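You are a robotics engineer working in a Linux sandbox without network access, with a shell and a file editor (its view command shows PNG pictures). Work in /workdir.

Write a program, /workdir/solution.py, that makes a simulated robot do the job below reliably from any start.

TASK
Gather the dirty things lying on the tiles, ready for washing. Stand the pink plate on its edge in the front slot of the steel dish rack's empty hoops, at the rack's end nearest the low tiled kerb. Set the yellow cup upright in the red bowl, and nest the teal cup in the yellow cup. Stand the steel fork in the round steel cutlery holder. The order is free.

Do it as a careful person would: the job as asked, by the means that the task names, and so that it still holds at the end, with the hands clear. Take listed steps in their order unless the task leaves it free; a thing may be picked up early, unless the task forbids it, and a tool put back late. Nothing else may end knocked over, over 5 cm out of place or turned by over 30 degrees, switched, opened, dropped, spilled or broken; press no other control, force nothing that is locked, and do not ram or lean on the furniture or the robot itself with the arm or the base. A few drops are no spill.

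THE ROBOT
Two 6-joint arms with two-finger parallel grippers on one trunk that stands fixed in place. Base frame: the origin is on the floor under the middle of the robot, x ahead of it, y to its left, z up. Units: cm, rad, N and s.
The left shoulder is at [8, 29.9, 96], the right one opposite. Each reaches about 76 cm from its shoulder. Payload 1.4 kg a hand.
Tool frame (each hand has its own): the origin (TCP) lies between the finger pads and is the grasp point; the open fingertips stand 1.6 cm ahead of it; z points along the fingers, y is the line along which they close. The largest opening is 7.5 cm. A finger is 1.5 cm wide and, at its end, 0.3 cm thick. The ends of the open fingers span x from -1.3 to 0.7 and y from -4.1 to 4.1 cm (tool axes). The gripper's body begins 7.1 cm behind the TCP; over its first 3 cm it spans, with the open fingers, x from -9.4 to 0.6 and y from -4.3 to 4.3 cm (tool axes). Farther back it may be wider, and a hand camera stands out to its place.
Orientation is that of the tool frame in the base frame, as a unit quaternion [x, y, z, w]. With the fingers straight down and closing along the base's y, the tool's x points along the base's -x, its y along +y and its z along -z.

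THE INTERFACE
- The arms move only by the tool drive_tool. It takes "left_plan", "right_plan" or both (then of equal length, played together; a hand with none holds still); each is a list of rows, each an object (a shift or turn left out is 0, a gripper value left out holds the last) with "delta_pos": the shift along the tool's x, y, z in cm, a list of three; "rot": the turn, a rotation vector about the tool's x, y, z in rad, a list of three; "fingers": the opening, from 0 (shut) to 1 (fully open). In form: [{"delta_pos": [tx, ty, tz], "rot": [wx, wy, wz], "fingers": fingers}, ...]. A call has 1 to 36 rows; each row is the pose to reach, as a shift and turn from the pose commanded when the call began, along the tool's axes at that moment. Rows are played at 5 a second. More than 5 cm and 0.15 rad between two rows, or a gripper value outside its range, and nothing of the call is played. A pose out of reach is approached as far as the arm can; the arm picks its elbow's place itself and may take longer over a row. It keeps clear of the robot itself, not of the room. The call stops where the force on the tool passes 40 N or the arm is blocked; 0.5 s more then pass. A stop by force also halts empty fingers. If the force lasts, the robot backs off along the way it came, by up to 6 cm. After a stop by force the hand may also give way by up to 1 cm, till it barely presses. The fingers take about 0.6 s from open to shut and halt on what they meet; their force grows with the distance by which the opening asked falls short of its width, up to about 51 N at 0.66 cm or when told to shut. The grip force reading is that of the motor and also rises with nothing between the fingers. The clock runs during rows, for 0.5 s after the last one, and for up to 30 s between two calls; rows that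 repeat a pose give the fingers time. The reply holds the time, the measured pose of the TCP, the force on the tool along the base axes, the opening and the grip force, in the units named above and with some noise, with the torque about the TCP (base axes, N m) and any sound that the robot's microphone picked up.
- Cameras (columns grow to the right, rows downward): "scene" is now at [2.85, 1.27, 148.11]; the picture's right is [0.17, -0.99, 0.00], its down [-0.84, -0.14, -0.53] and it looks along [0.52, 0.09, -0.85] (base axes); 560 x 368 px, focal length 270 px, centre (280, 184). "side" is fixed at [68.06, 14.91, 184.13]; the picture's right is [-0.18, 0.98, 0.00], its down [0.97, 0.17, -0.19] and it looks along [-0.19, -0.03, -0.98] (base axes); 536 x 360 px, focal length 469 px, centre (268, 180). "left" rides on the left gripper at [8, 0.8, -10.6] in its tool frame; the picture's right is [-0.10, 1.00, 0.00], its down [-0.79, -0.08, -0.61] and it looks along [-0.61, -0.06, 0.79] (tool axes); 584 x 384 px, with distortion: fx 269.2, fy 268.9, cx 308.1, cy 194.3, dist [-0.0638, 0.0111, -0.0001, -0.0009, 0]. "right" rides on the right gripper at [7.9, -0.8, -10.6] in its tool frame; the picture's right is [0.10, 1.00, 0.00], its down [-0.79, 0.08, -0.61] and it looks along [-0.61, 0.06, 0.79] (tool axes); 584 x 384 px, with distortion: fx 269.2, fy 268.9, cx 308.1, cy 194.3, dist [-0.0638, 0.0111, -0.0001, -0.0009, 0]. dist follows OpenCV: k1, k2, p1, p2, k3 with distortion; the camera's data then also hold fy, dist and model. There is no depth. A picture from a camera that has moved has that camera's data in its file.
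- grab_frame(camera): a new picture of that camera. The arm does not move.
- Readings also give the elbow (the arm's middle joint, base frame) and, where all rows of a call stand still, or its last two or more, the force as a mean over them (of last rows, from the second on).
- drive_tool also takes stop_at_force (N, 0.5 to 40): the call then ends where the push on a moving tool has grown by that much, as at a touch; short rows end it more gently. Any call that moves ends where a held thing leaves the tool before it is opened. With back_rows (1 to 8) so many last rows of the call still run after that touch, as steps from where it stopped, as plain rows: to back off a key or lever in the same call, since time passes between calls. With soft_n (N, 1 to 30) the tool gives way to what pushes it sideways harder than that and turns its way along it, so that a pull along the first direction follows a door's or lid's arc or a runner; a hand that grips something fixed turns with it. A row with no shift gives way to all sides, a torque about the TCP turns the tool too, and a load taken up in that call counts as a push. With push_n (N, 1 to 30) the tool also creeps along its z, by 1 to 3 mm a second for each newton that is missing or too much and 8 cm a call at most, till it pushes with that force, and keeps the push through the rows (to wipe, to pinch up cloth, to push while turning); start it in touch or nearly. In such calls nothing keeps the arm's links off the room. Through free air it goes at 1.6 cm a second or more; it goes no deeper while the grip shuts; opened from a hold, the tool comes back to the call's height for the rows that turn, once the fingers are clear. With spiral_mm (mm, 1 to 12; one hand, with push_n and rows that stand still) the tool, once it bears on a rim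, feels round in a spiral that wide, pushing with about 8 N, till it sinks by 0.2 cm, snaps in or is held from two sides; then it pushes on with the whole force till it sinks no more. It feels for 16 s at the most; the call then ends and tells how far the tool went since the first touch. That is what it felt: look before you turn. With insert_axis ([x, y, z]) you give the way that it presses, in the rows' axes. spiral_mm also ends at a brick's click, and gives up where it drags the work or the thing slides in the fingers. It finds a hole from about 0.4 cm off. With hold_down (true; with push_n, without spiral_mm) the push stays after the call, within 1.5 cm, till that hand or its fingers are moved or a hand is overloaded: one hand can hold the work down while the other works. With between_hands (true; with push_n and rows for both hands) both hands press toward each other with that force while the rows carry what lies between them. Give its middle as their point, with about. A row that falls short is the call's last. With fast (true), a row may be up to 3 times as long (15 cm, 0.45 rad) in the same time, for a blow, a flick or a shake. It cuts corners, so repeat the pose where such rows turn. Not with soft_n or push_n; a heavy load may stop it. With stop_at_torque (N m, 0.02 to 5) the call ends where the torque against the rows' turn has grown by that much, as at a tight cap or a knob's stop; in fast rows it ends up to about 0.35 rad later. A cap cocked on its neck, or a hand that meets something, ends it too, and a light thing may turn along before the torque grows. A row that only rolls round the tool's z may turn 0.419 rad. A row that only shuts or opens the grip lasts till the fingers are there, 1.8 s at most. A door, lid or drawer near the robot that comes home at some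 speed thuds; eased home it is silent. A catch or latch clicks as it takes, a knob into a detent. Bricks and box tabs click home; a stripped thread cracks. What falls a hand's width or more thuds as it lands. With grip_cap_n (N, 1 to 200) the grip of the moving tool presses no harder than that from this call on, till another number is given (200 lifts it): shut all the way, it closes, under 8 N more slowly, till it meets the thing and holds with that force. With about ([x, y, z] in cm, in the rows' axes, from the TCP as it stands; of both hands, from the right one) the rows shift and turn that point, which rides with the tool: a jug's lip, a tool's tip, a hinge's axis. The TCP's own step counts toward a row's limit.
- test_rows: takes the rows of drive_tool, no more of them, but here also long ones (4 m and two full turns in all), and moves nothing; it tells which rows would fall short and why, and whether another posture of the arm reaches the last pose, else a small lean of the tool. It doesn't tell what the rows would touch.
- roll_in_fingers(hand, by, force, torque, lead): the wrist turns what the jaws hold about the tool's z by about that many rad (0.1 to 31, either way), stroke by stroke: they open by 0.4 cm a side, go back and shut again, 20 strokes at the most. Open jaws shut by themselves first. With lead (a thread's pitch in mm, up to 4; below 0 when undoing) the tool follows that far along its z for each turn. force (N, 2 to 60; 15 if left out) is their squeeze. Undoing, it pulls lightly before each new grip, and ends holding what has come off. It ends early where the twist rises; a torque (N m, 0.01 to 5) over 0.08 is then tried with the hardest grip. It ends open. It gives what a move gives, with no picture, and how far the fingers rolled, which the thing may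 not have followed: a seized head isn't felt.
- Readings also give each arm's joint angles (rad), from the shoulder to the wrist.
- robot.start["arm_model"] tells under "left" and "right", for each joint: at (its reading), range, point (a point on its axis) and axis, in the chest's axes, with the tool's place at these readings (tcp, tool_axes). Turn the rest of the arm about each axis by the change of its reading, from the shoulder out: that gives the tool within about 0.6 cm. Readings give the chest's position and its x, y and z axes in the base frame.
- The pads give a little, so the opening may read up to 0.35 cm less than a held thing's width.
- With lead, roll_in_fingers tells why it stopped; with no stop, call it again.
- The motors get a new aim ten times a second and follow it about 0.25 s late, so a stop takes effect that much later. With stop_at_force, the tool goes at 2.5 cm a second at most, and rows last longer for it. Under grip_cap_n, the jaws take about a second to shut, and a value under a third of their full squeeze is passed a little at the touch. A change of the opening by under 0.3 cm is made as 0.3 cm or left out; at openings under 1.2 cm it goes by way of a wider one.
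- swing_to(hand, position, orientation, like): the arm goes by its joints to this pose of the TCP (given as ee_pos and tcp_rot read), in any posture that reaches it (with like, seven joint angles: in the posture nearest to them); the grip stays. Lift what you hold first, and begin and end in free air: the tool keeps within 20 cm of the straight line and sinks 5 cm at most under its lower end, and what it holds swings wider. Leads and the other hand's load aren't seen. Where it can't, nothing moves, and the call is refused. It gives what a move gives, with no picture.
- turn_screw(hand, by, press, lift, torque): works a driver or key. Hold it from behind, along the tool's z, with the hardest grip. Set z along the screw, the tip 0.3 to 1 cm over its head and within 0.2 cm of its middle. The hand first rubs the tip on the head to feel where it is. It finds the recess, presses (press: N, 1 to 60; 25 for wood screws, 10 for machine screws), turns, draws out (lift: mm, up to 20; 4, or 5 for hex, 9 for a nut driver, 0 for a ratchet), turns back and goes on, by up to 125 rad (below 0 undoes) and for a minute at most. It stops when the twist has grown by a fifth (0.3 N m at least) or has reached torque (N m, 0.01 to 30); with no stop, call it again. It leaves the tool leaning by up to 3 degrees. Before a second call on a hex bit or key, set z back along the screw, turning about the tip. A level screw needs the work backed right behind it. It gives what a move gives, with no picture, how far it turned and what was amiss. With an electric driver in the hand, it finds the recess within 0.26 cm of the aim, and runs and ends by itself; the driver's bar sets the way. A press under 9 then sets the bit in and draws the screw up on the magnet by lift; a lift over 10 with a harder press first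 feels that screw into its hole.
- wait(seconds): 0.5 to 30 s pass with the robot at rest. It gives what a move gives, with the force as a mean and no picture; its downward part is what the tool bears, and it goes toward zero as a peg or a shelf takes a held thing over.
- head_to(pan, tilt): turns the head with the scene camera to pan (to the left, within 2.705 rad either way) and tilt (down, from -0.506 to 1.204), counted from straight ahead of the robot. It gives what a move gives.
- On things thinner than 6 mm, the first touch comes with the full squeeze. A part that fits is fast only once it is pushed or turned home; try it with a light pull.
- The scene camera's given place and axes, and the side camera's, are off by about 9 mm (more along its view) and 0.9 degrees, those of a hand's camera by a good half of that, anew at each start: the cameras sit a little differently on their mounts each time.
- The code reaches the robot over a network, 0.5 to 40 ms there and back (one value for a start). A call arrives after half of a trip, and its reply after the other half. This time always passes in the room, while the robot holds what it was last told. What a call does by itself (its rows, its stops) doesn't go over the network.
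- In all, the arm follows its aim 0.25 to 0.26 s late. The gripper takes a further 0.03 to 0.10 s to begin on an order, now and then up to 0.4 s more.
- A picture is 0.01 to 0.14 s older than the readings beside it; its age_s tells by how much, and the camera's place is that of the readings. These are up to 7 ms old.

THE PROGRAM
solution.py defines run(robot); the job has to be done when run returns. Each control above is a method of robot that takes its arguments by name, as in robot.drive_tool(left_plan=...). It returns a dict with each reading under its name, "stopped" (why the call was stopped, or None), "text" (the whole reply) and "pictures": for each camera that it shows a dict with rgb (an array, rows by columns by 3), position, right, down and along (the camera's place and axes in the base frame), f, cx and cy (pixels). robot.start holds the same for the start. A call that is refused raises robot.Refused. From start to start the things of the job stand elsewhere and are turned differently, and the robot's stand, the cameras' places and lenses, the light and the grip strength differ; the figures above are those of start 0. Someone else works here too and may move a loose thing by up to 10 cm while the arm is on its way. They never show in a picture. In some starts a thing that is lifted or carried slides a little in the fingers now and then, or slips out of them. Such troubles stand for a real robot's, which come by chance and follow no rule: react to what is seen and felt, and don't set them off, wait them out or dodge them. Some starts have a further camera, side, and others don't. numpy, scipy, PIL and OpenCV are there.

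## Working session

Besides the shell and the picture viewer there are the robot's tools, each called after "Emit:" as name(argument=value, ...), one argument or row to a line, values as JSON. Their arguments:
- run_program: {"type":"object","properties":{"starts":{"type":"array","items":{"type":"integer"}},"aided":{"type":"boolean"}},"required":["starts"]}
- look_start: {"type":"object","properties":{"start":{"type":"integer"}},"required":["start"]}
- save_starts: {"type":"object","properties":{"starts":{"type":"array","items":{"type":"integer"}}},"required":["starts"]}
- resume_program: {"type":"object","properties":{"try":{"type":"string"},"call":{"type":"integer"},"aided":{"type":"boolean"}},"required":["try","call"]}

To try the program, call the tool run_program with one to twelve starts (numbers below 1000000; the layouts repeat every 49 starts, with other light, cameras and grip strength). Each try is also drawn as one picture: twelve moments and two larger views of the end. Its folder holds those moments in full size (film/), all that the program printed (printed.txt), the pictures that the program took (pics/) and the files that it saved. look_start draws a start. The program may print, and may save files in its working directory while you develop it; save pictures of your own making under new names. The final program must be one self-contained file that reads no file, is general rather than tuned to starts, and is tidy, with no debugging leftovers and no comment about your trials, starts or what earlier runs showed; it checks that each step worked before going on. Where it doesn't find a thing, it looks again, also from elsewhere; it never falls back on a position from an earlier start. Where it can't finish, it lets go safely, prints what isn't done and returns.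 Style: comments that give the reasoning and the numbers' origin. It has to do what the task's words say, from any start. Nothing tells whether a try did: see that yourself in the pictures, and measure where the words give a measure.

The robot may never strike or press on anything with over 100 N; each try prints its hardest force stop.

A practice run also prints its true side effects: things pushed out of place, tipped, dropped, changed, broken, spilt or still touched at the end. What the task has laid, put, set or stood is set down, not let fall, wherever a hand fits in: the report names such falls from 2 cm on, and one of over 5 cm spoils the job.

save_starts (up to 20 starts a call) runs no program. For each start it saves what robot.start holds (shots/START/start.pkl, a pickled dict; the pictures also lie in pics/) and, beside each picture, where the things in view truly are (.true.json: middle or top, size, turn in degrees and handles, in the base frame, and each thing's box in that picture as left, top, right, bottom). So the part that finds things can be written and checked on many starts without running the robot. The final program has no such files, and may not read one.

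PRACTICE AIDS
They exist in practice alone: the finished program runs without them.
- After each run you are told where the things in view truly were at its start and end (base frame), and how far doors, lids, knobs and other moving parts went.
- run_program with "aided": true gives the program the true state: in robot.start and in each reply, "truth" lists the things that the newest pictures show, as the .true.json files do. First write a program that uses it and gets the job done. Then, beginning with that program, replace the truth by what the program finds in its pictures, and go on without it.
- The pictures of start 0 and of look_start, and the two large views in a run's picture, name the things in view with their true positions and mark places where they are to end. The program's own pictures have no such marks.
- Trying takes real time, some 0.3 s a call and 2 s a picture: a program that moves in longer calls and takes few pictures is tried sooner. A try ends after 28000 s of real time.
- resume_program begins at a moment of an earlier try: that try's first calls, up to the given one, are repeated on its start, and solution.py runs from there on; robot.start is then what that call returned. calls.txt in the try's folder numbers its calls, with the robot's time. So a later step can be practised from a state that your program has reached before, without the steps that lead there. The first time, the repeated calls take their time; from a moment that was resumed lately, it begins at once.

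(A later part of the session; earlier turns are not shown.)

```bash
cd /workdir && cat src/p7_steps.py
```

```text
# --------------------------------------------------------------------------------------------
# The job
# --------------------------------------------------------------------------------------------
class Grip:
    """Tool poses in a thing's frame: to look at it from, to start the last bit from, to hold it."""

    def __init__(self, hover, near, hold, opening, force=200, widths=None, held=None, cost=0.0):
        self.hover, self.near, self.hold = hover, near, hold
        self.held = inverse(hold) if held is None else held      # the thing's pose in the shut hand
        self.opening, self.force, self.widths, self.cost = opening, force, widths, cost


def cup_grip(azimuth, sense, pitch):
    """A pinch of the wall, 2.4 cm below the rim; the cup is too wide to be taken from outside."""
    hold = turn(2, azimuth) @ shift(3.5, 0, 7.2) @ pointing(sense * math.pi / 2, pitch)
    return Grip(shift(z=5.5) @ hold, shift(z=3.2) @ hold, hold, 4.0, 25, (0.2, 1.1))


def cup_clasp(azimuth, slant, facing):
    """Around a fallen cup 1.5 cm from its foot, where it is 5.8 cm wide; slant is toward the foot."""
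    hold = (shift(z=1.5) @ turn(2, azimuth) @ turn(1, -math.pi / 2 - slant)
            @ pointing(0, 0, math.pi if facing > 0 else 0))
    return Grip(hold @ shift(z=-8), hold @ shift(z=-5), hold, FULL_GAP, 12, (4.8, 7.0))


def lying(x, y, yaw):
    """A cup on its side; its taper raises the axis by 10 degrees toward the mouth."""
    return shift(x, y, TILES + 2.7) @ turn(2, yaw) @ turn(1, 80 * DEG)


def plate_grip(azimuth, roll, depth=4.0):
    """A bite along the wall, which slopes by 27 degrees. Only a deep one keeps the plate's angle."""
    rim = (turn(2, azimuth) @ shift(10.7, 0, 3.2) @ pointing(math.pi, (90 - 27) * DEG)
           @ shift(x=-0.3) @ turn(2, roll) @ shift(z=-1.6))
    return Grip(shift(z=2.5) @ rim @ shift(z=-3), rim @ shift(z=-1.2), rim @ shift(z=depth), 3.0, 200, (0.5, 1.5))


def fork_grip(rest, x, facing, tilt, skew=0.0):
    """A pinch at x along a fork that rests this way, the camera toward the tines or away (facing).

    Both fingertips touch the tiles, since the flat handle rolls out of a pinch that leans sideways.
    Fingers that come down askew turn the fork straight as they shut.
    """
    back, spine, ahead = carry(rest, fork_points(x + np.array([-0.7, 0, 0.7])))
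    edges = carry(rest, fork_points(x, (-1, 1)))
    width = abs(edges[1, 1] - edges[0, 1])
    station = (inverse(rest) @ shift(*spine[:2], 0.2)
               @ turn(2, math.atan2(*(ahead - back)[1::-1]) + (0 if facing > 0 else math.pi)))
    hand = pointing(0, tilt, math.pi) @ shift(z=-1.5)
    place = station @ turn(2, skew)
    # The hand camera sees what is less than 6 cm to its side of the fingers.
    unseen = carry(inverse(place @ shift(z=7) @ hand), fork_points(9.0 * facing))[0] - 6
    hover = place @ shift(max(0, unseen) / math.cos(tilt), 0, 7) @ hand
    # A deep bite near the centre of gravity holds best. The full squeeze would pop the thin edges out.
    bite = edges[:, 2].max()
    cost = (1.2 / min(bite, 1.2)) ** 2 - 1 + (x / 8) ** 2 + (skew / 0.7) ** 2 if bite > 0.5 else math.inf
    return Grip(hover, place @ shift(z=2) @ hand, place @ hand, width + 2.4 + 2.5 * abs(skew), 25,
                (0.12, 2.9), inverse(station @ hand), cost)


def slot_way(lean, spin):
    """The plate's poses from above the hoops down to the rails, a good cm clear of both hoops."""
    x = 0.5 + 0.06 * (lean / DEG - 35)
    return [in_slot(x - 0.26 * up, lean, up, spin) for up in (11.5, 7, 2.5, 0)]


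def in_holder(held, end, azimuth, lean):
    """The tool in the holder's frame, with that end of the fork (1: tines) on the floor.

    The fork leans away from the hand, about 2.5 cm from the wall at its foot and at the rim.
    """
    foot, neck = carry(held, fork_points(np.array([9.7, -1.5]) * end))
    pitch = math.atan2(*(foot - neck)[::2]) - lean
    return (turn(2, azimuth) @ shift(-2.2, 0, HOLDER_FLOOR - TILES) @ pointing(0, pitch) @ shift(*-foot))


def least(options):
    """The option, a tuple that begins with its effort, that takes the least."""
    return min(options, key=lambda option: option[0], default=(math.inf,))


def easiest(options, thing):
    effort, *best = least(options)
    if effort == math.inf:
        raise Trouble(f"no arm can take the {thing.name} and bring it to its place")
    return best


class Job(Workplace):
    def __init__(self, robot):
        super().__init__(robot)
        self.tried = []                        # (arm, tool pose) of each grip that was begun
        self.origin = None                     # the tool's pose where the thing in hand was taken

    # ---- choosing ----

    def effort(self, arm, poses, obstacles, gap):
        """Grows as poses come close to the arm's limits or to obstacles; infinite beyond them."""
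        postures = list(itertools.takewhile(lambda q: slack(q) > LEAST_SLACK, map(arm.posture, poses)))
        if len(postures) < len(poses):
            return math.inf
        reach = min(map(slack, postures)) - LEAST_SLACK
        room = min(arm.clearance(q, obstacles, gap, working=True) for q in postures)
        return 0.1 / min(reach, 0.5) + 1.5 / min(room, 4) if room > 0.3 else math.inf

    def taking(self, arm, pose, grip, obstacles):
        """The effort of a grip on a thing at this pose; one like a grip that went wrong counts for more."""
        hold = pose @ grip.hold
        if slack(arm.posture(hold)) <= LEAST_SLACK:
            return math.inf
        again = sum(other is arm and np.all(np.less(apart(old, hold), (4, 0.6))) for other, old in self.tried)
        poses = [pose @ grip.hover, pose @ grip.near, hold, shift(z=5) @ hold]
        return self.effort(arm, poses, obstacles, grip.opening) + grip.cost + 0.4 * again

    def has_room(self, thing, pose):
        """Whether a thing can lie there, on the open tiles and 2 cm from everything else."""
        spheres = carry_spheres(pose, thing.spheres)
        boxes, cylinders, others = self.obstacles(self.arms[0], (thing,))
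        return (spheres[:, 0].min() > COUNTER_EDGE + 3
                and min(box_gaps(spheres, boxes[1:]).min(), cylinder_gaps(spheres, cylinders).min(),
                        sphere_gaps(spheres, others).min()) > 2)

    # ---- taking and letting go ----

    def refit(self, view, thing):
        """Places a thing as the hand camera sees it, so that what is left of the arm's error cancels."""
        if thing is self.fork:
            pose, score = search_fork(view, self.things[:-1], inverse(level(thing.pose)) @ thing.pose)
            seen = score > 0.15
        else:
            pose, share = fit_outline([view], thing, thing.pose, np.array([1.5, 1.5, 0.4, 0, 0, 0.2]))
            seen = share > 0.25
        if not seen or np.any(np.greater(apart(pose, thing.pose), (2.5, 0.3))):
            raise Trouble(f"the {thing.name} is not where it was")
        thing.pose = pose

    def reach_for(self, arm, thing, grip):
        self.tried.append((arm, thing.pose @ grip.hold))
        arm.travel(arm.posture(thing.pose @ grip.hover), gap=grip.opening)
        self.refit(arm.look(), thing)
        arm.glide(thing.pose @ grip.near, within=0.25)

    def close(self, arm, grip):
        arm.fingers(0, grip_cap_n=grip.force)
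        return grip.widths[0] < arm.gap < grip.widths[1]

    def lift(self, arm, thing, held):
        self.origin = arm.tool()
        arm.thing, arm.held = thing, held
        arm.glide(shift(z=5) @ self.origin)
        self.check_hand(arm)

    def check_hand(self, arm):
        if not arm.gripping:
            raise Trouble(f"the {arm.thing.name} has slipped from the fingers")

    def look_in_hand(self, arm):
        """Measures how the round thing in hand sits now; it may have slid."""
        view = arm.look()
        pose, share = fit_outline([view], arm.thing, arm.tool() @ arm.held, LOOSE / 2)
        if share < 0.3:
            raise Trouble(f"the {arm.thing.name} does not sit in the fingers as it should")
        arm.held = inverse(arm.tool()) @ pose
        return view

    def let_go(self, arm, opening):
        if arm.thing:
            arm.thing.pose = arm.tool() @ arm.held
            self.fork_may_stand |= arm.thing is self.fork
        arm.fingers(opening)
        arm.thing = None

    def back_out(self, arm):
        """Draws the open fingers straight back, clear of what they were around."""
        ways = [arm.tool() @ shift(z=-6), arm.tool() @ shift(z=-4), shift(z=5) @ arm.tool()]
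        for goal in ways:
            if slack(arm.posture(goal)) > 0.05:
                return arm.glide(goal, within=0.8)

    def lay_down(self, arm, rest, opening):
        arm.travel(arm.posture(shift(z=4) @ rest))
        arm.lower(rest)
        self.let_go(arm, opening)
        self.back_out(arm)

    def recover(self):
        """After trouble: sets what is still in hand down where it was taken, and gets the fingers clear."""
        for arm in self.arms:
            for _ in range(3):
                try:
                    opening = min(FULL_GAP, arm.gap + 2.5)
                    if arm.thing and arm.gripping:
                        if slack(arm.posture(shift(z=5) @ arm.tool())) > 0.05:
                            arm.glide(shift(z=5) @ arm.tool())
                        self.lay_down(arm, self.origin, opening)
                    elif arm.thing or arm.gap < 2.5 or arm.gripping:
                        self.let_go(arm, opening)
                    if arm.clearance(arm.q, self.obstacles(arm)) < 2.5:
                        self.back_out(arm)
                    break
                except Trouble as trouble:
                    print(f"clearing up: {trouble}")

    # ---- the steps ----

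    def cup_options(self, cup, pose, puts):
        """Efforts of pinching the cup at this pose and setting it in, with the container's options given."""
        obstacles = {arm: self.obstacles(arm, (cup,), hollow=(self.bowl, self.plate)) for arm in self.arms}
        for effort, arm, grips, put in puts:
            for grip in grips:
                yield effort + self.taking(arm, pose, grip, obstacles[arm]), arm, grip, put

    def turn_cup(self, cup, puts, limit):
        """Clasps a fallen cup and lays it so that pinching it takes less effort than the limit."""
        spots, options = [], []
        for x, y, yaw in itertools.product((-45, -37, -29), (-28, -18, -8, 2, 12), range(0, 360, 45)):
            spot = lying(x, y, yaw * DEG)
            if self.has_room(cup, spot):
                spots.append((least(self.cup_options(cup, spot, puts))[0] + apart(spot, cup.pose)[0] / 40, spot))
        for arm, slant, facing in itertools.product(self.arms, (0, 15, 30, 45), (1, -1)):
            obstacles = self.obstacles(arm, (cup,), hollow=(self.bowl, self.plate))
            grips = [cup_clasp(a * DEG, slant * DEG, facing) for a in range(0, 360, 15)]
            effort, grip = least((self.taking(arm, cup.pose, grip, obstacles), grip) for grip in grips)
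            options += [(effort + later + self.taking(arm, spot, grips[0], obstacles), arm, grip, spot @ grips[0].hold)
                        for later, spot in spots if later < limit and effort < math.inf]
        if least(options)[0] == math.inf:
            return False
        arm, grip, rest = easiest(options, cup)
        self.calibrate(arm, [cup.pose @ grip.hold])
        self.take_cup(arm, cup, grip)
        self.lay_down(arm, rest, FULL_GAP)
        self.doubtful.add(cup)                 # it may roll
        return True

    def take_cup(self, arm, cup, grip):
        self.reach_for(arm, cup, grip)
        arm.glide(cup.pose @ grip.hold)
        if apart(arm.tool(), cup.pose @ grip.hold)[0] > 0.7:
            arm.glide(cup.pose @ grip.hold)
        if not self.close(arm, grip):
            raise Trouble(f"the fingers missed the {cup.name}")
        self.lift(arm, cup, grip.held)

    def set_cup(self, cup, container, rise):
        """Sets a cup into a container, where it comes to stand that much higher than the container."""
        seat = shift(*container.pose[:3, 3] + UP * rise)
        above = container.height + 3 - rise
        fallen, puts = cup.pose[2, 2] < 0.9, []
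        for arm, sense, pitch in itertools.product(self.arms, (1, -1), (20, 10, 30, 42)):
            obstacles = self.obstacles(arm, (cup, self.yellow), hollow=(self.bowl,))
            grips = [cup_grip(a * DEG, sense, pitch * DEG) for a in range(0, 360, 15)]
            effort, put = least((self.effort(arm, [seat @ grip.hold, shift(z=above) @ seat @ grip.hold,
                                                   seat @ grip.hold @ shift(z=-6)], obstacles, 3), grip)
                                for grip in grips)
            if effort < math.inf:
                puts.append((effort + abs(pitch - 20) / 50, arm, grips, put))
        best = least(self.cup_options(cup, cup.pose, puts))
        if fallen and best[0] > 5 and self.turn_cup(cup, puts, best[0] - 1):
            return
        arm, grip, put = easiest([best], cup)
        spin = put.hold @ inverse(grip.hold)

        self.calibrate(arm, [cup.pose @ grip.hold, seat @ put.hold])
        self.take_cup(arm, cup, grip)

        arm.travel(arm.posture(shift(z=above) @ seat @ put.hold))
        self.check_hand(arm)
        self.refit(self.look_in_hand(arm), container)
        axis = container.pose[:3, 2]
        seat = twist(np.r_[container.pose[:3, 3] + axis * rise, np.cross(UP, axis)])
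        goal = seat @ spin @ inverse(arm.held)
        arm.glide(shift(z=1.5 if container is self.bowl else 4.3) @ goal, within=0.2)
        if arm.lower(goal) > 1.5:
            raise Trouble(f"the {cup.name} does not go down into the {container.name}")
        self.let_go(arm, 2.5)
        self.back_out(arm)

    def set_yellow(self):
        self.set_cup(self.yellow, self.bowl, YELLOW_SEAT - TILES)

    def nest_teal(self):
        self.set_cup(self.teal, self.yellow, TEAL_SEAT - YELLOW_SEAT)

    def push_poses(self, arm, tool, spin):
        """Tool poses in which the lower fingertip tips the released plate upright; None if too far."""
        tip = np.array([0, -math.copysign(2.25, tool[2, 1]), 1.6])
        start, end = carry(tool, tip), carry(in_slot(-0.5, 3 * DEG, 0, spin), (8.3, 0, 2.7))
        for pitch in range(0, 41, 5):          # a flatter hand reaches farther
            poses = [shift(*start + (end - start) * k + UP * math.sin(k * math.pi))
                     @ turn(1, -pitch * DEG * k) @ shift(*-start) @ tool for k in (0.25, 0.5, 0.75, 1)]
            if min(slack(arm.posture(pose)) for pose in poses) > LEAST_SLACK + 0.02:
                return poses
        return None

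    def slot_options(self, arm, held):
        """Efforts of standing the plate in the slot with each lean and spin."""
        obstacles = self.obstacles(arm, (self.plate,))
        for lean, spin in itertools.product((35, 40, 45), range(-40, 41, 10)):
            poses = [pose @ inverse(held) for pose in slot_way(lean * DEG, spin * DEG)]
            effort = self.effort(arm, poses, obstacles, 4.5)
            if effort < math.inf and self.push_poses(arm, poses[-1], spin * DEG):
                yield effort + (lean - 35) / 10 + abs(spin) / 60, lean * DEG, spin * DEG

    def plate_options(self, pose, slots):
        """Efforts of taking the plate at this pose and racking it, with the slot's options given."""
        for effort, arm, roll, lean, spin in slots:
            obstacles = self.obstacles(arm, (self.plate,))
            for azimuth in range(0, 360, 10):
                grip = plate_grip(azimuth * DEG, roll)
                yield effort + self.taking(arm, pose, grip, obstacles), arm, grip, lean, spin

    def draw_plate(self, slots, limit):
        """Draws a hemmed-in plate by its inner wall to where it takes less effort than the limit."""
        plate, options = self.plate, []
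        for heading, length in itertools.product(range(0, 360, 30), (6, 11, 16, 21)):
            way = turn(2, heading * DEG)[:3, 0]
            goal = shift(*way * length) @ plate.pose
            if all(self.has_room(plate, pose) for pose in between(plate.pose, goal, 4)[1:]):
                effort = least(self.plate_options(goal, slots))[0] + length / 25
                # The tips meet the wall 6.3 cm from the middle; there it is too low to tip the plate.
                tips = [shift(*carry(pose, (0, 0, 1.0)) + way * ahead) for pose, ahead in ((plate.pose, 0), (goal, 6))]
                for arm, swing, pitch in itertools.product(self.arms, range(0, 360, 45), (0, 15)):
                    start, end = (tip @ pointing(swing * DEG, pitch * DEG) @ shift(z=-1.6) for tip in tips)
                    grip = Grip(shift(z=7) @ start, shift(z=3) @ start, start, 0)
                    if effort < limit:
                        poses = [grip.hover, start, end, shift(z=6) @ end]
                        more = self.effort(arm, poses, self.obstacles(arm, (plate,)), 0)
                        options.append((effort + more, arm, grip, end))
        if least(options)[0] == math.inf:
            return False
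        arm, grip, end = easiest(options, plate)
        self.calibrate(arm, [grip.hold])
        arm.travel(arm.posture(grip.hover), gap=0)
        self.refit(arm.look(), plate)
        arm.glide(grip.near, within=0.3)
        arm.glide(grip.hold, within=0.3)
        arm.glide(end, step=0.8)
        arm.glide(shift(z=6) @ arm.tool())
        plate.pose = shift(*(end - grip.hold)[:3, 3] - 6 * unit((end - grip.hold)[:3, 3])) @ plate.pose
        return True

    def rack_plate(self):
        """The rack is too far for a hand from above, so the plate goes in leaning and is then tipped up."""
        plate, slots = self.plate, []
        for arm, roll in itertools.product(self.arms, (math.pi / 2, -math.pi / 2)):
            effort, *how = least(self.slot_options(arm, inverse(plate_grip(0, roll).hold)))
            if effort < math.inf:
                slots.append((effort, arm, roll, *how))
        best = least(self.plate_options(plate.pose, slots))
        if best[0] > 4.5 and self.draw_plate(slots, best[0] - 1.5):
            return
        arm, grip, lean, spin = easiest([best], plate)
        held = inverse(grip.hold) @ turn(2, math.atan2(grip.hold[1, 3], grip.hold[0, 3]))   # x toward the bite

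        self.calibrate(arm, [plate.pose @ grip.hold, slot_way(lean, spin)[-1] @ inverse(held)])
        self.reach_for(arm, plate, grip)
        for deeper in (0, 0.5, 1.0):
            arm.glide(plate.pose @ grip.hold @ shift(z=deeper), step=0.8)
            if self.close(arm, grip):
                break
            arm.fingers(grip.opening)
        else:
            raise Trouble("the fingers get no firm bite on the plate")
        self.lift(arm, plate, held)

        self.look_in_hand(arm)
        lean, spin = easiest(self.slot_options(arm, arm.held), plate)
        arm.travel(arm.posture(slot_way(lean, spin)[0] @ inverse(arm.held)))
        self.check_hand(arm)
        self.look_in_hand(arm)
        lean, spin = easiest(self.slot_options(arm, arm.held), plate)
        *way, rest = [pose @ inverse(arm.held) for pose in slot_way(lean, spin)]
        for pose in way:
            arm.glide(pose, step=0.8, within=0.35)
        if arm.lower(rest) > 1.5:
            raise Trouble("the plate does not go down between the hoops")
        arm.fingers(2.0)
        self.let_go(arm, 4.5)
        self.tip_up(arm, rest, spin)

    def tip_up(self, arm, rest, spin):
        plate = self.plate
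        poses = self.push_poses(arm, arm.tool(), spin) or self.push_poses(arm, rest, spin)
        for pose in poses:
            arm.glide(pose, step=0.6)
        arm.glide(poses[-1])
        plate.pose = in_slot(-0.5, 0)
        self.back_out(arm)

    def holder_options(self, arm, held, end):
        """Efforts of standing the fork in the holder from each direction and with each lean."""
        obstacles = self.obstacles(arm, (self.fork,), hollow=(self.holder,))
        for azimuth, lean in itertools.product(range(0, 360, 20), (20, 10)):
            inside = in_holder(held, end, azimuth * DEG, lean * DEG)
            rest = self.holder.pose @ inside
            effort = self.effort(arm, [rest, shift(z=14) @ rest, rest @ shift(z=-6)], obstacles, 2.5)
            yield effort + (20 - lean) / 40, inside

    def fork_options(self, pose, stands):
        """Efforts of taking the fork at this pose and standing it, with the holder's options given."""
        obstacles = {arm: self.obstacles(arm, (self.fork,)) for arm in self.arms}
        for effort, arm, grip, inside in stands:
            yield effort + self.taking(arm, pose, grip, obstacles[arm]), arm, grip, inside

    def take_fork(self, arm, grip):
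        self.reach_for(arm, self.fork, grip)
        arm.lower(self.fork.pose @ grip.hold, press=0.6)     # the tips must touch the tiles
        if not self.close(arm, grip):
            raise Trouble("the fingers missed the fork")
        self.lift(arm, self.fork, grip.held)

    def move_fork(self, rest, stands, limit):
        """Takes an awkwardly lying fork anyhow, and lays it where it takes less effort than the limit."""
        fork, takes, spots = self.fork, [], []
        for arm in self.arms:
            obstacles = self.obstacles(arm, (fork,))
            for x, facing, tilt, skew in itertools.product(
                    (-5, -2, 0.5, 4.5, 7.5), (1, -1), range(-45, 31, 15), (0, -25, 25, -45, 45)):
                grip = fork_grip(rest, x, facing, tilt * DEG, skew * DEG)
                takes.append((self.taking(arm, fork.pose, grip, obstacles), arm, grip))
        for x, y, yaw in itertools.product((-44, -36, -28), (-22, -12, -2), range(0, 360, 30)):
            spot = shift(x, y, TILES) @ turn(2, yaw * DEG) @ rest
            if self.has_room(fork, spot):
                spots.append((least(self.fork_options(spot, stands[:8]))[0], spot))
        options = []
        for effort, arm, grip in sorted(takes, key=lambda take: take[0])[:25]:
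            obstacles = self.obstacles(arm, (fork,))
            for later, spot in spots:
                if later < limit and effort < math.inf:
                    down = spot @ inverse(grip.held)
                    laying = self.effort(arm, [down, shift(z=4) @ down, down @ shift(z=-6)], obstacles, 3.2)
                    options.append((effort + laying + later + apart(spot, fork.pose)[0] / 40, arm, grip, down))
        if least(options)[0] == math.inf:
            return False
        arm, grip, down = easiest(options, fork)
        self.calibrate(arm, [fork.pose @ grip.hold])
        self.take_fork(arm, grip)
        self.lay_down(arm, down, arm.gap + 2.2)
        return True

    def stand_fork(self):
        """The end on the camera's side goes down: the tines, unless it lies face down and is taken by them."""
        fork, stands = self.fork, []
        rest = inverse(level(fork.pose)) @ fork.pose
        end, stations = (1, (0.5, -1.5, -3.5)) if rest[2, 2] > -0.7 else (-1, (3.5, 5))
        for arm, x, tilt in itertools.product(self.arms, stations, range(-20, 31, 10)):
            grip = fork_grip(rest, x, end, tilt * DEG)
            effort, inside = least(self.holder_options(arm, grip.held, end))
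            if effort < math.inf:
                stands.append((effort, arm, grip, inside))
        stands.sort(key=lambda stand: stand[0] + stand[2].cost)
        best = least(self.fork_options(fork.pose, stands))
        if best[0] > 4.5 and self.move_fork(rest, stands, best[0] - 1):
            return
        arm, grip, inside = easiest([best], fork)

        rest = self.holder.pose @ inside
        self.calibrate(arm, [fork.pose @ grip.hold, rest])
        self.take_fork(arm, grip)
        arm.travel(arm.posture(shift(z=14) @ rest))
        self.check_hand(arm)
        pose = self.see([self.overview()], self.holder)
        if pose is not None and apart(pose, self.holder.pose)[0] > 1.5:
            raise Trouble("the cutlery holder is not where it was")
        arm.glide(shift(z=12.5) @ rest, within=0.5)
        arm.glide(shift(z=2.5) @ rest, within=0.5)
        if arm.lower(rest) > 3:
            raise Trouble("the fork does not go down into the holder")
        self.let_go(arm, arm.gap + 1.7)
        self.back_out(arm)
        self.check_fork()

    def check_fork(self):
        """Steel hardly shows in steel; but had the fork missed the holder, it would lie on the tiles."""
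        for arm in self.arms:
            self.park(arm)
        views = [self.overview()]
        views += filter(None, [self.look_at(self.holder.pose[:2, 3], views)])
        pose = self.see(views, self.holder)
        if pose is None or math.dist(pose[:2, 3], self.fork.pose[:2, 3]) > HOLDER_RIM + 1:
            raise Trouble("the cutlery holder is not where the fork was let go")
        if self.see(views, self.fork) is not None:
            raise Trouble("the fork has fallen beside the holder")
        self.placed.add(self.fork)

    def work(self):
        """Does step after step, and looks afresh after each; returns what is left undone."""
        steps = {self.yellow: (self.set_yellow, self.bowl), self.teal: (self.nest_teal, self.yellow),
                 self.plate: (self.rack_plate, self.plate), self.fork: (self.stand_fork, self.holder)}
        attempts = dict.fromkeys(steps, 0)
        self.find_room()
        while True:
            self.survey()
            undone = [thing for thing in steps if thing not in self.placed]
            ready = [thing for thing in undone if thing.pose is not None and attempts[thing] < 8
                     and steps[thing][1].pose is not None and steps[thing][1] not in set(undone) - {thing}]
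            if not ready:
                return [thing.name for thing in undone]
            thing = min(ready, key=lambda thing: attempts[thing] // 3)   # doing the others may make room
            attempts[thing] += 1
            try:
                steps[thing][0]()
            except Trouble as trouble:
                print(f"{thing.name}: {trouble}")
                self.doubtful |= {thing, self.yellow} if thing is self.teal else {thing}
                self.recover()


def run(robot):
    try:
        undone = Job(robot).work()
    except Trouble as trouble:
        undone = [f"the whole job, since {trouble}"]
    print("Not done: " + ", ".join(undone) if undone else "All four things are in their places.")
```

```bash
cd /workdir && cat src/p3_things.py src/p3b_steel.py src/p4_space.py; cat dev/dbg.py dev/ed.py
```

```text
# --------------------------------------------------------------------------------------------
# The loose things. A thing's frame has its origin in the middle of its underside, z up.
# --------------------------------------------------------------------------------------------
class Thing:
    """Points on its outside, spheres that fill it, and its pose in the room if that is known."""

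    def __init__(self, name, points, spheres=None):
        self.name, self.points, self.spheres = name, points, spheres
        self.pose = None


class Round(Thing):
    """A round thing, given by rings (radius, height) and, if it has one, by its colour."""

    def __init__(self, name, rings, hues=None, saturation=None, spheres=None):
        super().__init__(name, np.vstack([circle(radius, z) for radius, z in rings]), spheres)
        self.hues, self.saturation = hues, saturation
        self.radius, self.height = np.max(rings, 0)
        self.middle = np.array([0, 0, self.height / 2])

    def coloured(self, view):
        """Its colour's pixels. The limit is half its usual saturation, so edges come out true."""
        hue, saturation, value = view.hsv
        mask = (((hue - self.hues[0]) % 360 < self.hues[1] - self.hues[0])
                & (saturation > self.saturation) & (value > 35)).astype(np.uint8)
        return cv2.morphologyEx(mask, cv2.MORPH_OPEN, cv2.getStructuringElement(cv2.MORPH_CROSS, (3, 3)))


def convex_mask(view, points):
    mask = np.zeros(view.grey.shape, np.uint8)
    pixels = view.project(points)
    pixels = pixels[pixels[:, 0] != -999]
    if len(pixels) > 2:
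        cv2.fillConvexPoly(mask, cv2.convexHull(np.round(pixels).astype(np.int32)), 1)
    return mask


def hand_mask(view, tool, gap):
    """The pixels of a hand picture that the fingers and their slide take up."""
    finger = np.vstack([FINGER_OUTLINE, (0.5, 0, -7), (-9, 0, -7)]) + (0, gap / 2, 0)
    slide = np.array(list(itertools.product((-9.4, 0.7), (-5, 5), (-6.9, -9))))
    parts = [convex_mask(view, carry(tool, part)) for part in (finger, finger * (1, -1, 1), slide)]
    return cv2.dilate(np.max(parts, 0), np.ones((5, 5))) > 0


# How far a pose may be off (shift and turn): on a level surface, or free in the air.
SLIDING = np.array([3.0, 3.0, 0, 0, 0, 0.5])
LOOSE = np.array([2.0, 2.0, 2.0, 0.4, 0.4, 0.4])


def outline(view, thing, pose, count=90):
    """Evenly spaced points on a thing's outline, in its frame, and 1 cm outward there in pixels."""
    pixels = view.project(carry(pose, thing.points))
    ahead = np.flatnonzero(pixels[:, 0] != -999)
    if len(ahead) < 12:
        return None
    corners = thing.points[ahead[cv2.convexHull(pixels[ahead].astype(np.float32), returnPoints=False)[:, 0]]]
    corners = np.vstack([corners, corners[:1]])
    run = np.r_[0, np.cumsum(np.linalg.norm(np.diff(corners, axis=0), axis=1))]
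    points = np.column_stack([np.interp(np.arange(count) * run[-1] / count, run, c) for c in corners.T])
    pixels = view.project(carry(pose, points))
    way = np.roll(pixels, -1, 0) - np.roll(pixels, 1, 0) + 1e-9
    scale = view.focal[0] / np.maximum(carry(inverse(view.pose) @ pose, points)[:, 2], 1)
    return points, way[:, ::-1] * (1, -1) * (scale / np.linalg.norm(way, axis=1))[:, None]


def colour_edges(colour, pixels, outward, reach):
    """How far (cm) outside each pixel the colour ends, NaN if not within reach; and where it goes on."""
    steps = np.linspace(-reach, reach, 41)
    across = lookup(colour, pixels + steps[:, None, None] * outward) - 0.5
    falling = (across[:-1] > 0) & (across[1:] <= 0)
    last, each = 39 - falling[::-1].argmax(0), np.arange(len(pixels))
    inner, outer = across[last, each], across[last + 1, each]
    drop = np.where(falling.any(0), inner - outer, np.nan)
    return steps[last] + inner / drop * reach / 20, across[-1] > 0


def fit_outline(views, thing, pose, spread):
    """Moves a pose until the thing's outline lies on the edge of its colour in all views.

    Stretches that are hidden, or that touch something of the same colour, drop out.
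    Returns the pose and the share of the outline that fits, summed over the views.
    """
    colours = [cv2.GaussianBlur(thing.coloured(view).astype(np.float32), (0, 0), 0.7) for view in views]
    x = np.zeros(6)

    def seen(view, points, x):
        return view.project(carry(nudge(pose, thing.middle, x * spread), points))

    for reach in (3.0, 3.0, 2.0, 2.0, 1.2, 1.2, 0.7, 0.7, 0.7):
        information, pull, share = np.eye(6), -x, 0.0
        for view, colour in zip(views, colours):
            found = outline(view, thing, nudge(pose, thing.middle, x * spread))
            if found is None:
                continue
            points, outward = found
            scale = np.linalg.norm(outward, axis=1)
            miss, beyond = colour_edges(colour, seen(view, points, x), outward, reach)
            share += np.mean(np.abs(miss) < 0.12 + 1 / scale) - 0.5 * beyond.mean()
            # An edge inside the outline may be that of something in front, so it counts for less.
            weight = np.nan_to_num(1 / (1 + (miss / (np.where(miss < 0, 0.25, 0.5) * reach)) ** 2) ** 2)
            slope = jacobian(lambda x: (seen(view, points, x) * outward).sum(1) / scale ** 2, x)
            weighted = slope.T * weight / 0.3 ** 2
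            information, pull = information + weighted @ slope, pull + weighted @ np.nan_to_num(miss)
        x = x + np.linalg.solve(information, pull)
    return nudge(pose, thing.middle, x * spread), share


def on_counter(point):
    """The stretch of counter in front of the rack, where the job's things can be."""
    return COUNTER_EDGE - 3 < point[0] < -9 and -52 < point[1] < 36


def colour_spots(views, thing, height=None):
    """Places over the tiles where a patch of the thing's colour shows, the largest first."""
    patches = []
    for view in views:
        _, _, stats, middles = cv2.connectedComponentsWithStats(thing.coloured(view))
        for area, middle in zip(stats[1:, cv2.CC_STAT_AREA], middles[1:]):
            spot = view.on_level(middle, TILES + (height or 0.6 * thing.height))[0]
            size = area * (np.linalg.norm(spot - view.pose[:3, 3]) / view.focal[0]) ** 2
            if size > 3 and on_counter(spot):
                patches.append((size, *spot[:2]))
    spots = []
    for _, *spot in sorted(patches, reverse=True):
        if all(math.dist(spot, other) > 4 for other in spots):
            spots.append(spot)
    return spots[:3]


def best_fit(views, thing, poses, spread):
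    return max((fit_outline(views, thing, pose, spread) for pose in poses),
               key=lambda fit: fit[1], default=(None, 0.0))


def tumbled(views, thing):
    """Poses to start from for a thing that may have fallen any way round, also onto something."""
    ways = [(0, 0), (180, 0)] + [(tilt, yaw) for tilt in (40, 85) for yaw in range(0, 360, 45)]
    return [shift(*spot, TILES + height) @ turn(2, yaw * DEG) @ turn(1, tilt * DEG) @ shift(*-thing.middle)
            for height in (3.5, 8) for spot in colour_spots(views, thing, height)[:2] for tilt, yaw in ways]


CUP_RINGS = [(2.45, 0), (2.8, 1), (3.2, 3), (3.45, 5), (3.72, 8.05)]
BOWL_RINGS = [(3.7, 0), (5.2, 1), (6.0, 2), (6.7, 4), (7.9, 6.5)]
PLATE_RINGS = [(5.5, 0), (10.8, 3.3), (10.75, 3.45)]
HOLDER_RINGS = [(4.9, 0), (4.9, 6), (4.9, 9), (5.0, 11.5)]
CUP_SPHERES = np.array([(0, 0, 2.4, 2.9), (0, 0, 5.3, 3.7)])
PLATE_SPHERES = np.array([(*point, 1.5) for point in circle(9.3, 2.7, 16)]
                         + [(*point, 2.0) for point in circle(5.3, 1.7, 8)])


# Steel has no colour of its own, so the holder and the fork are found by their shapes.
HOLDER_RIM, HOLDER_TOP, HOLDER_FLOOR = 4.85, 86.5, 75.4


def search_holder(view):
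    """Finds the holder by its rim, a thin bright ring; returns its pose and a score up to 1.

    Only the edges' directions count, not their strength, so dim light does no harm.
    """
    cell = 0.2
    xs, ys = np.arange(COUNTER_EDGE - 3, -11, cell), np.arange(-57, 30, cell)
    grid = np.stack([*np.meshgrid(xs, ys, indexing="ij"), np.full((len(xs), len(ys)), HOLDER_TOP)], -1)
    plan, sight = view.sample(view.grey, grid), view.pose[:3, 3] - grid
    plan[sight[..., 2] < 0.5 * np.linalg.norm(sight, axis=-1)] = np.nan      # too flat a view
    slope = np.nan_to_num(np.stack(np.gradient(cv2.GaussianBlur(plan, (5, 5), 0.8), cell), -1))
    strength = np.linalg.norm(slope, axis=-1) + 1e-6

    def moved(image, offset):
        move = np.array([[1, 0, -offset[1] / cell], [0, 1, -offset[0] / cell]])
        return cv2.warpAffine(image, move, image.shape[::-1])

    score = np.zeros(plan.shape)
    for way in circle(1, count=32)[:, :2]:
        rising = (slope @ way / strength) ** 15 * strength / (strength + 0.2)
        score += 2 * moved(rising, way * (HOLDER_RIM - 0.25))
        score -= np.minimum(moved(rising, way * (HOLDER_RIM + 0.25)), 0)
    i, j = np.unravel_index(score.argmax(), score.shape)
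    return shift(xs[i], ys[j], TILES), score[i, j] / (3 * 32)


# The fork's frame: origin on the tiles under its middle, x toward the tines.
FORK_X = (-9.7, -8.5, -5.0, 0.0, 1.5, 4.0, 5.5, 7.5, 9.7)
FORK_HEIGHT = (0.15, 0.2, 0.7, 1.2, 1.25, 0.25, 0.15, 0.8, 2.1)
FORK_WIDTH = (0.9, 1.0, 0.95, 0.55, 0.8, 2.4, 2.5, 2.5, 2.4)


def fork_points(x, across=0.0, beyond=0.0):
    """Points at x along the fork; across runs from -1 to 1 between its edges, beyond adds cm."""
    x, across, beyond = np.broadcast_arrays(x, across, beyond)
    y = across * np.interp(x, FORK_X, FORK_WIDTH) / 2 + beyond
    return np.stack([x, y, np.interp(x, FORK_X, FORK_HEIGHT)], -1)


FORK_POINTS = fork_points(np.linspace(-9.7, 9.7, 14)[:, None], (-1, 1)).reshape(-1, 3)
FORK_SPHERES = np.array([(*point, 1.2) for point in fork_points(np.linspace(-8.7, 8.7, 9))])


def resting(roll):
    """The fork rolled about its length, and pitched so that its middle lies as low as it can."""
    poses = [turn(1, pitch * DEG) @ turn(0, roll) for pitch in np.arange(-8, 8, 0.25)]
    poses = [shift(z=0.15 - carry(pose, FORK_POINTS)[:, 2].min()) @ pose for pose in poses]
    return min(poses, key=lambda pose: pose[2, 3])


FORK_RESTS = [resting(roll * DEG) for roll in (0, 180, 99, -99)]     # face up, face down, on edge


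def level(pose):
    """The frame on the tiles under a fork, turned as it is."""
    return shift(*pose[:2, 3], TILES) @ turn(2, math.atan2(pose[1, 0], pose[0, 0]))


def rust(view):
    """How much each pixel looks like the brown stain on the tines, from 0 to 1."""
    red, green, blue = np.log(view.rgb.astype(np.float32) + 12).transpose(2, 0, 1)
    warm, yellow = red - green, green - blue
    grey = np.hypot(warm, yellow) < 0.2        # the camera's colour cast shows on grey things
    warm, yellow = warm - np.median(warm[grey]), yellow - np.median(yellow[grey])
    return np.clip((warm + yellow / 2 - 0.08) / 0.25, 0, 1) * (yellow > -0.03) * (yellow < 1.5 * warm + 0.05)


def fork_track(view, poses, stations):
    """Pixels of the fork's spine at these x, the steps from there to its edge, and 1 cm outward."""
    points = np.stack([fork_points(stations), fork_points(stations, 1), fork_points(stations + 0.3)])
    points = np.einsum("pij,ksj->kpsi", poses[:, :3, :3], points) + poses[:, None, :3, 3]
    spine, edge, ahead = view.project(points)
    normal = (ahead - spine)[..., ::-1] * (1, -1)
    normal *= np.where(((edge - spine) * normal).sum(-1, keepdims=True) < 0, -1, 1)
    scale = view.focal[0] / np.linalg.norm(points[0] - view.pose[:3, 3], axis=-1, keepdims=True)
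    return spine, edge - spine, normal * scale / (np.linalg.norm(normal, axis=-1, keepdims=True) + 1e-9)


def tine_score(view, stain, poses):
    """How much more stain there is on the tines of a fork at each pose than around them, up to 1."""
    spine, edge, outward = fork_track(view, poses, np.array([3.0, 5.0, 5.8, 6.6, 7.4, 8.2, 9.0, 10.7]))
    inside = np.nan_to_num([lookup(stain, spine + k * edge) for k in np.linspace(-0.8, 0.8, 6)]).mean(0)
    beside = np.nan_to_num([lookup(stain, spine + k * (edge + 0.5 * outward)) for k in (-1, 1)]).mean(0)
    return inside[:, 1:-1].mean(1) - 0.6 * beside[:, 1:-1].mean(1) - 0.4 * inside[:, [0, -1]].mean(1)


def handle_score(view, poses):
    """How clearly the handle shows at each pose, up to 1.

    It mirrors its surroundings, so piece by piece each edge is a step up or down. A piece has to
    be longer than the tiles' dots, and a dark one must not be a tile joint or the counter's edge.
    """
    spine, edge, outward = fork_track(view, poses, np.arange(-9.3, 3.5, 0.4))
    steps = np.nan_to_num([lookup(view.grey, spine + k * 0.4 * edge)
                           - lookup(view.grey, spine + k * (edge + 0.35 * outward)) for k in (-1, 1)])
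    steps = np.stack([steps[..., :-2], steps[..., 1:-1], steps[..., 2:]])
    behind = view.on_level(spine[:, 1:-1], TILES).reshape(*steps.shape[2:], 3)
    off_lines = np.min([np.abs(behind[..., axis] - place) for axis, place, _, _ in TILE_JOINTS]
                       + [behind[..., 0] - COUNTER_EDGE], 0) > 0.4
    contrast = np.maximum(np.maximum(steps.min(0), -steps.max(0) * off_lines), 0)
    return np.tanh(contrast.min(0) / 0.15).mean(1)


def best_fork(view, stain, poses):
    tines = tine_score(view, stain, poses)
    likely = np.argsort(tines)[-1500:]
    score = np.sqrt(np.maximum(tines[likely], 0)) * handle_score(view, poses[likely])
    return poses[likely[score.argmax()]], score.max()


def search_fork(view, others, rest):
    """Tries every brown patch on the tiles, but on no other thing, as the tines of a fork resting so."""
    view = copy.copy(view)
    for thing in others:
        if thing.pose is not None:
            view.grey = np.where(convex_mask(view, carry(thing.pose, thing.points * 1.08)), np.nan, view.grey)
    size = 1 + 2 * round(0.3 * view.focal[0] / (view.pose[2, 3] - TILES))      # bridges the tines' gaps
    stain = cv2.morphologyEx(rust(view) * ~np.isnan(view.grey), cv2.MORPH_CLOSE, np.ones((size, size)))
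    count, _, stats, middles = cv2.connectedComponentsWithStats((stain > 0.4).astype(np.uint8))
    turns = np.array([turn(2, yaw * DEG) for yaw in np.arange(0, 360, 1.5)])[:, None]
    slides = np.array([shift(x, y) for x in (-1, 0, 1) for y in (-0.5, -0.25, 0, 0.25, 0.5)])
    moves = np.array([shift(2 * x, y) @ turn(2, a / 8)
                      for x, y, a in itertools.product(np.arange(-2, 3) * 0.1, repeat=3)])
    fits, tines = [(None, 0.0)], carry(rest, fork_points(6.5))
    for k in range(1, count):
        spot = view.on_level(middles[k], TILES + tines[2])[0]
        sight = view.pose[:3, 3] - spot
        area = stats[k, cv2.CC_STAT_AREA] * sight @ sight / view.focal[0] ** 2
        # The kerb is brown too, and a flat view foreshortens the handle too much.
        if 0.5 < area < 40 and on_counter(spot + (3, 0, 0)) and spot[1] < 23 and unit(sight)[2] > 0.5:
            poses = shift(*spot) @ turns @ slides @ shift(*-tines) @ rest
            pose, score = best_fork(view, stain, poses.reshape(-1, 4, 4))
            for _ in range(3):
                pose, score = best_fork(view, stain, level(pose) @ moves @ rest)
            fits.append((pose, score))
    return max(fits, key=lambda fit: fit[1])


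# --------------------------------------------------------------------------------------------
# Free space. The robot and its load are clouds of spheres (x, y, z, radius); the room is made
# of boxes and upright cylinders.
# --------------------------------------------------------------------------------------------
FIXED_BOXES = np.array([                       # x from, to; y from, to; z from, to
    (-200, 200, -200, 200, 0, TILES),          # the counter's level
    (37, 200, -200, 200, 0, 250),              # back wall
    (-200, 200, -200, -95, 0, 250),            # side wall
    (-60, 37, -95, -72, 0, 106),               # ledge along it
    (-60, 37, -95, -80, 0, 135),               # what stands on the ledge
    (-50, -39, -90, -64, 108, 123),            # tap with its lever
    (-31, 37, 24, 33, 0, 80),                  # kerb
    (-11.5, 30, -62, 9.5, 0, RAIL_TOP + 0.3),  # rack up to its rails
    (-12, 0, -7, 13, 0, 78),                   # slab under the rack's foot
    (-21, -10, -35, -27, 0, 77.1),             # scouring sponge
    (2.4, 30, -9, 9, 0, 95),                   # hoops behind the slot
    (-3.6, -2.2, -6, 6, 0, 94.8),              # the first hoop, its top
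    (-3.6, -2.2, -9, 9, 0, 92.5),              # and its flanks
    (-6, 30, -62, -9.5, 0, 104),               # dishes in the rack
    (28, 37, -64, 11, 0, 125),                 # the rack's tall back
    (-16, -6, -21, -15, 90, 98),               # a pan's handle sticking out of the rack
    (-30, -12, -64, -55, 0, 98),               # handle of the wok turner
    (-55, -17, -70, -56, 84, 89)], float)      # the pot's handles
FIXED_CYLINDERS = [(-36, -63, 14.8, 88)]       # x, y, radius, top: the wash pot
OWN_BOXES = np.array([(-10, 16, -44, 44, 81.5, 89), (-12, 8, -8, 8, 0, 160)], float)   # shelf and mast

FINGER_SPHERES = np.array([                    # y counted outward from the pad
    (-0.15, 0.15, 1.15, 0.5), (-0.7, 0.3, -0.3, 1.0), (-0.6, 0.7, -2.5, 1.1), (-3.0, 0.3, -2.5, 1.0),
    (-0.8, 1.3, -5.0, 1.5), (-3.5, 0.8, -5.0, 1.5), (-6.0, 0.3, -5.0, 1.0),
    (-1.0, 1.8, -7.5, 1.6), (-4.4, 1.5, -7.5, 1.8), (-7.8, 1.0, -7.5, 1.6)])
HAND_SPHERES = np.array(
    [(x, y, -8.8, 1.9) for x in (-7.7, -4.4, -1.1) for y in (-2.7, 0, 2.7)]        # the jaws' slide
    + [(-4.4, 0, -12.5, 3.6), (-4.4, 0, -16.6, 4.0)]                               # the motors
    + [(2.0, 0, -12.0, 1.8), (5.2, 0, -12.0, 1.8), (8.7, 0, -11.7, 2.8)])          # the camera
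LINK_SPHERES = (
    np.array([(0, 0, 11, 4.5), (0, 0, 18, 5.0), (0, 0, 26, 6.5)]),                 # upper arm
    np.array([(-5, 0, 2, 6.0), (-6, 0, 9, 4.5), (-6, 0, 15, 4.2), (-6, 0, 20, 4.2), (-6, 0, 24.5, 4.5)]),
    np.array([(0, 0, 3.5, 4.0), (6, 0, 0, 4.0), (4.5, 0, 4.5, 3.5)]))              # wrist link


def hand_spheres(gap):
    finger = FINGER_SPHERES + (0, gap / 2, 0, 0)
    return np.vstack([finger, finger * (1, -1, 1, 1), HAND_SPHERES])


def carry_spheres(pose, spheres):
    return np.column_stack([carry(pose, spheres[:, :3]), spheres[:, 3]])


def box_gaps(spheres, boxes):
    beyond = np.maximum(boxes[:, 0::2] - spheres[:, None, :3], spheres[:, None, :3] - boxes[:, 1::2])
    outside = np.linalg.norm(np.maximum(beyond, 0), axis=2) + np.minimum(beyond.max(2), 0)
    return outside - spheres[:, 3:]


def cylinder_gaps(spheres, cylinders):
    cylinders = np.asarray(cylinders, float)
    aside = np.linalg.norm(spheres[:, None, :2] - cylinders[:, :2], axis=2) - cylinders[:, 2]
    above = spheres[:, 2:3] - cylinders[:, 3]
    outside = np.hypot(np.maximum(aside, 0), np.maximum(above, 0))
    return outside + np.minimum(np.maximum(aside, above), 0) - spheres[:, 3:]


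def sphere_gaps(spheres, others):
    return np.linalg.norm(spheres[:, None, :3] - others[:, :3], axis=2) - spheres[:, 3:] - others[:, 3]


# ---- experiment helpers ----
import pickle, time, traceback
np.set_printoptions(precision=2,suppress=True,linewidth=170)
_log=open('log.txt','w'); _views=[]
def log(*a): print(*a,file=_log,flush=True)
_print=print
def print(*a,**k):
    _print(*a,**k)
    if 'file' not in k: log('PRINT',*a)
def desc(P):
    return f"{P[:3,3]} z-axis {P[:3,2]} tilt {math.degrees(math.acos(max(-1,min(1,P[2,2])))):.1f}"
def _save(name,v,T,gap,place):
    d=dict(v.__dict__); d.pop('grey'); d.pop('hsv')
    with open('views.pkl','ab') as f: pickle.dump((name,d,T,gap,{t.name:t.pose for t in place.things},[(a.thing and a.thing.name,a.held,a.tool()) for a in place.arms]),f)
    _views.append(name); return len(_views)-1
_look=Arm.look
def _look2(self):
    v=_look(self); k=_save(self.name,v,self.tool(),self.gap,self.place); log('  look',k,self.name,'sd %.2f'%self.unsureness(self.q)); return v
Arm.look=_look2
_ov=Workplace.overview
def _ov2(self):
    v=_ov(self); log('  overview',_save('scene',v,None,None,self)); return v
Workplace.overview=_ov2
def _notes(r): return [l for l in r['text'].split('\n') if any(w in l.lower() for w in('reach','sound','heard','thud','micro','left the'))] or ''
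_play=Arm.play
def _play2(self,path,*a,**k):
    goal=self.tool(path[-1]); n=len(path)
    try: _play(self,path,*a,**k)
    finally:
        r=self.place.reading; T=self.tool()
        log(f"   t={r['t']:.1f} {self.name} {n} rows at",T[:3,3],'err',T[:3,3]-goal[:3,3],'%.1f deg'%(apart(T,goal)[1]/DEG),'F',np.array(r[self.name+'_force']),'gap',self.gap,r[self.name+'_grasp_force'],'slack %.2f'%slack(self.q),r['stopped'] or '',_notes(r))
Arm.play=_play2
_fing=Arm.fingers
def _fing2(self,gap,**k):
    _fing(self,gap,**k); r=self.place.reading; log(f"   t={r['t']:.1f} fingers",gap,'->',self.gap,r[self.name+'_grasp_force'],self.tool()[:3,3],'F',np.array(r[self.name+'_force']),r['stopped'] or '',_notes(r))
Arm.fingers=_fing2
def _wrap(cls,name,after=None):
    f=getattr(cls,name)
    def g(self,*a,**k):
        t0=time.process_time(); log(f'>{name}',*[getattr(x,'name','') for x in a])
        try: r=f(self,*a,**k)
        except Trouble as t: log(f'!{name}:',t); raise
        if after: after(self,r,*a)
        if time.process_time()-t0>3: log(f'<{name} cpu {time.process_time()-t0:.0f}s')
        return r
    setattr(cls,name,g)
def _sv(self,r):
    for t in self.things: log('    ',t.name,None if t.pose is None else (t.pose[:3,3].round(1).tolist(),round(math.atan2(t.pose[1,0],t.pose[0,0])/DEG),round(math.acos(min(1,t.pose[2,2]))/DEG)),'PLACED' if t in self.placed else '')
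_wrap(Workplace,'survey',_sv)
for _n in 'look_at move_fork draw_plate tip_up set_yellow nest_teal rack_plate stand_fork reach_for lift let_go back_out recover'.split(): _wrap(Job,_n)
_wrap(Job,'refit',lambda s,r,v,t:log('     ->',t.pose[:3,3],round(math.atan2(t.pose[1,0],t.pose[0,0])/DEG)))
_wrap(Job,'look_in_hand',lambda s,r,a:log('     held',untwist(a.held)[:3],a.held[:3,2],a.held[:3,0]))
_run=run
_last={}
_NAMES=('pink plate','red bowl','yellow cup','teal cup','fork','steel spoon holder')
def tlog(job,*names,r=None):
    r=r or job.robot.grab_frame(camera='side')
    for t in r.get('truth',[]):
        if t['name'] in (names or _NAMES) and 'centre' in t:
            c=carry(job.base,t['centre']); key=(*np.round(c*2),t.get('tilt'))
            if names or _last.get(t['name'])!=key:
                _last[t['name']]=key
                est=''
                for a in job.arms:
                    if a.thing and a.thing.name==t['name']:
                        P=a.tool()@a.held; est=f'  IN HAND est-true {carry(P,getattr(a.thing,"middle",(0,0,1.1)))-c} est tilt {math.acos(P[2,2])/DEG:.0f}'
                log('      TRUE',t['name'],c,'tilt',t.get('tilt'),'yaw %.0f'%(t.get('yaw',0)+math.atan2(job.base[1,0],job.base[0,0])/DEG),t.get('foot_top_z'),est)
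_init=Workplace.__init__
class _Spy:
    def __init__(s,robot,job): s.r=robot; s.job=job
    def __getattr__(s,n): return getattr(s.r,n)
    def grab_frame(s,camera):
        r=s.r.grab_frame(camera=camera)
        if s.job.base is not None and camera!='side': tlog(s.job,r=r)
        return r
def _init2(self,robot): _init(self,_Spy(robot,self))
Workplace.__init__=_init2
def run(robot):
    try: _run(robot)
    except BaseException: log(traceback.format_exc()); raise
def sub(f,a,b,n=1):
    f='/workdir/src/'+f; s=open(f).read(); assert s.count(a)>=1,(f,a); open(f,'w').write(s.replace(a,b,n))
def span(f,a,b,new):
    f='/workdir/src/'+f; s=open(f).read(); i=s.index(a); j=len(s) if b is None else s.index(b,i+1); open(f,'w').write(s[:i]+new+s[j:])
```

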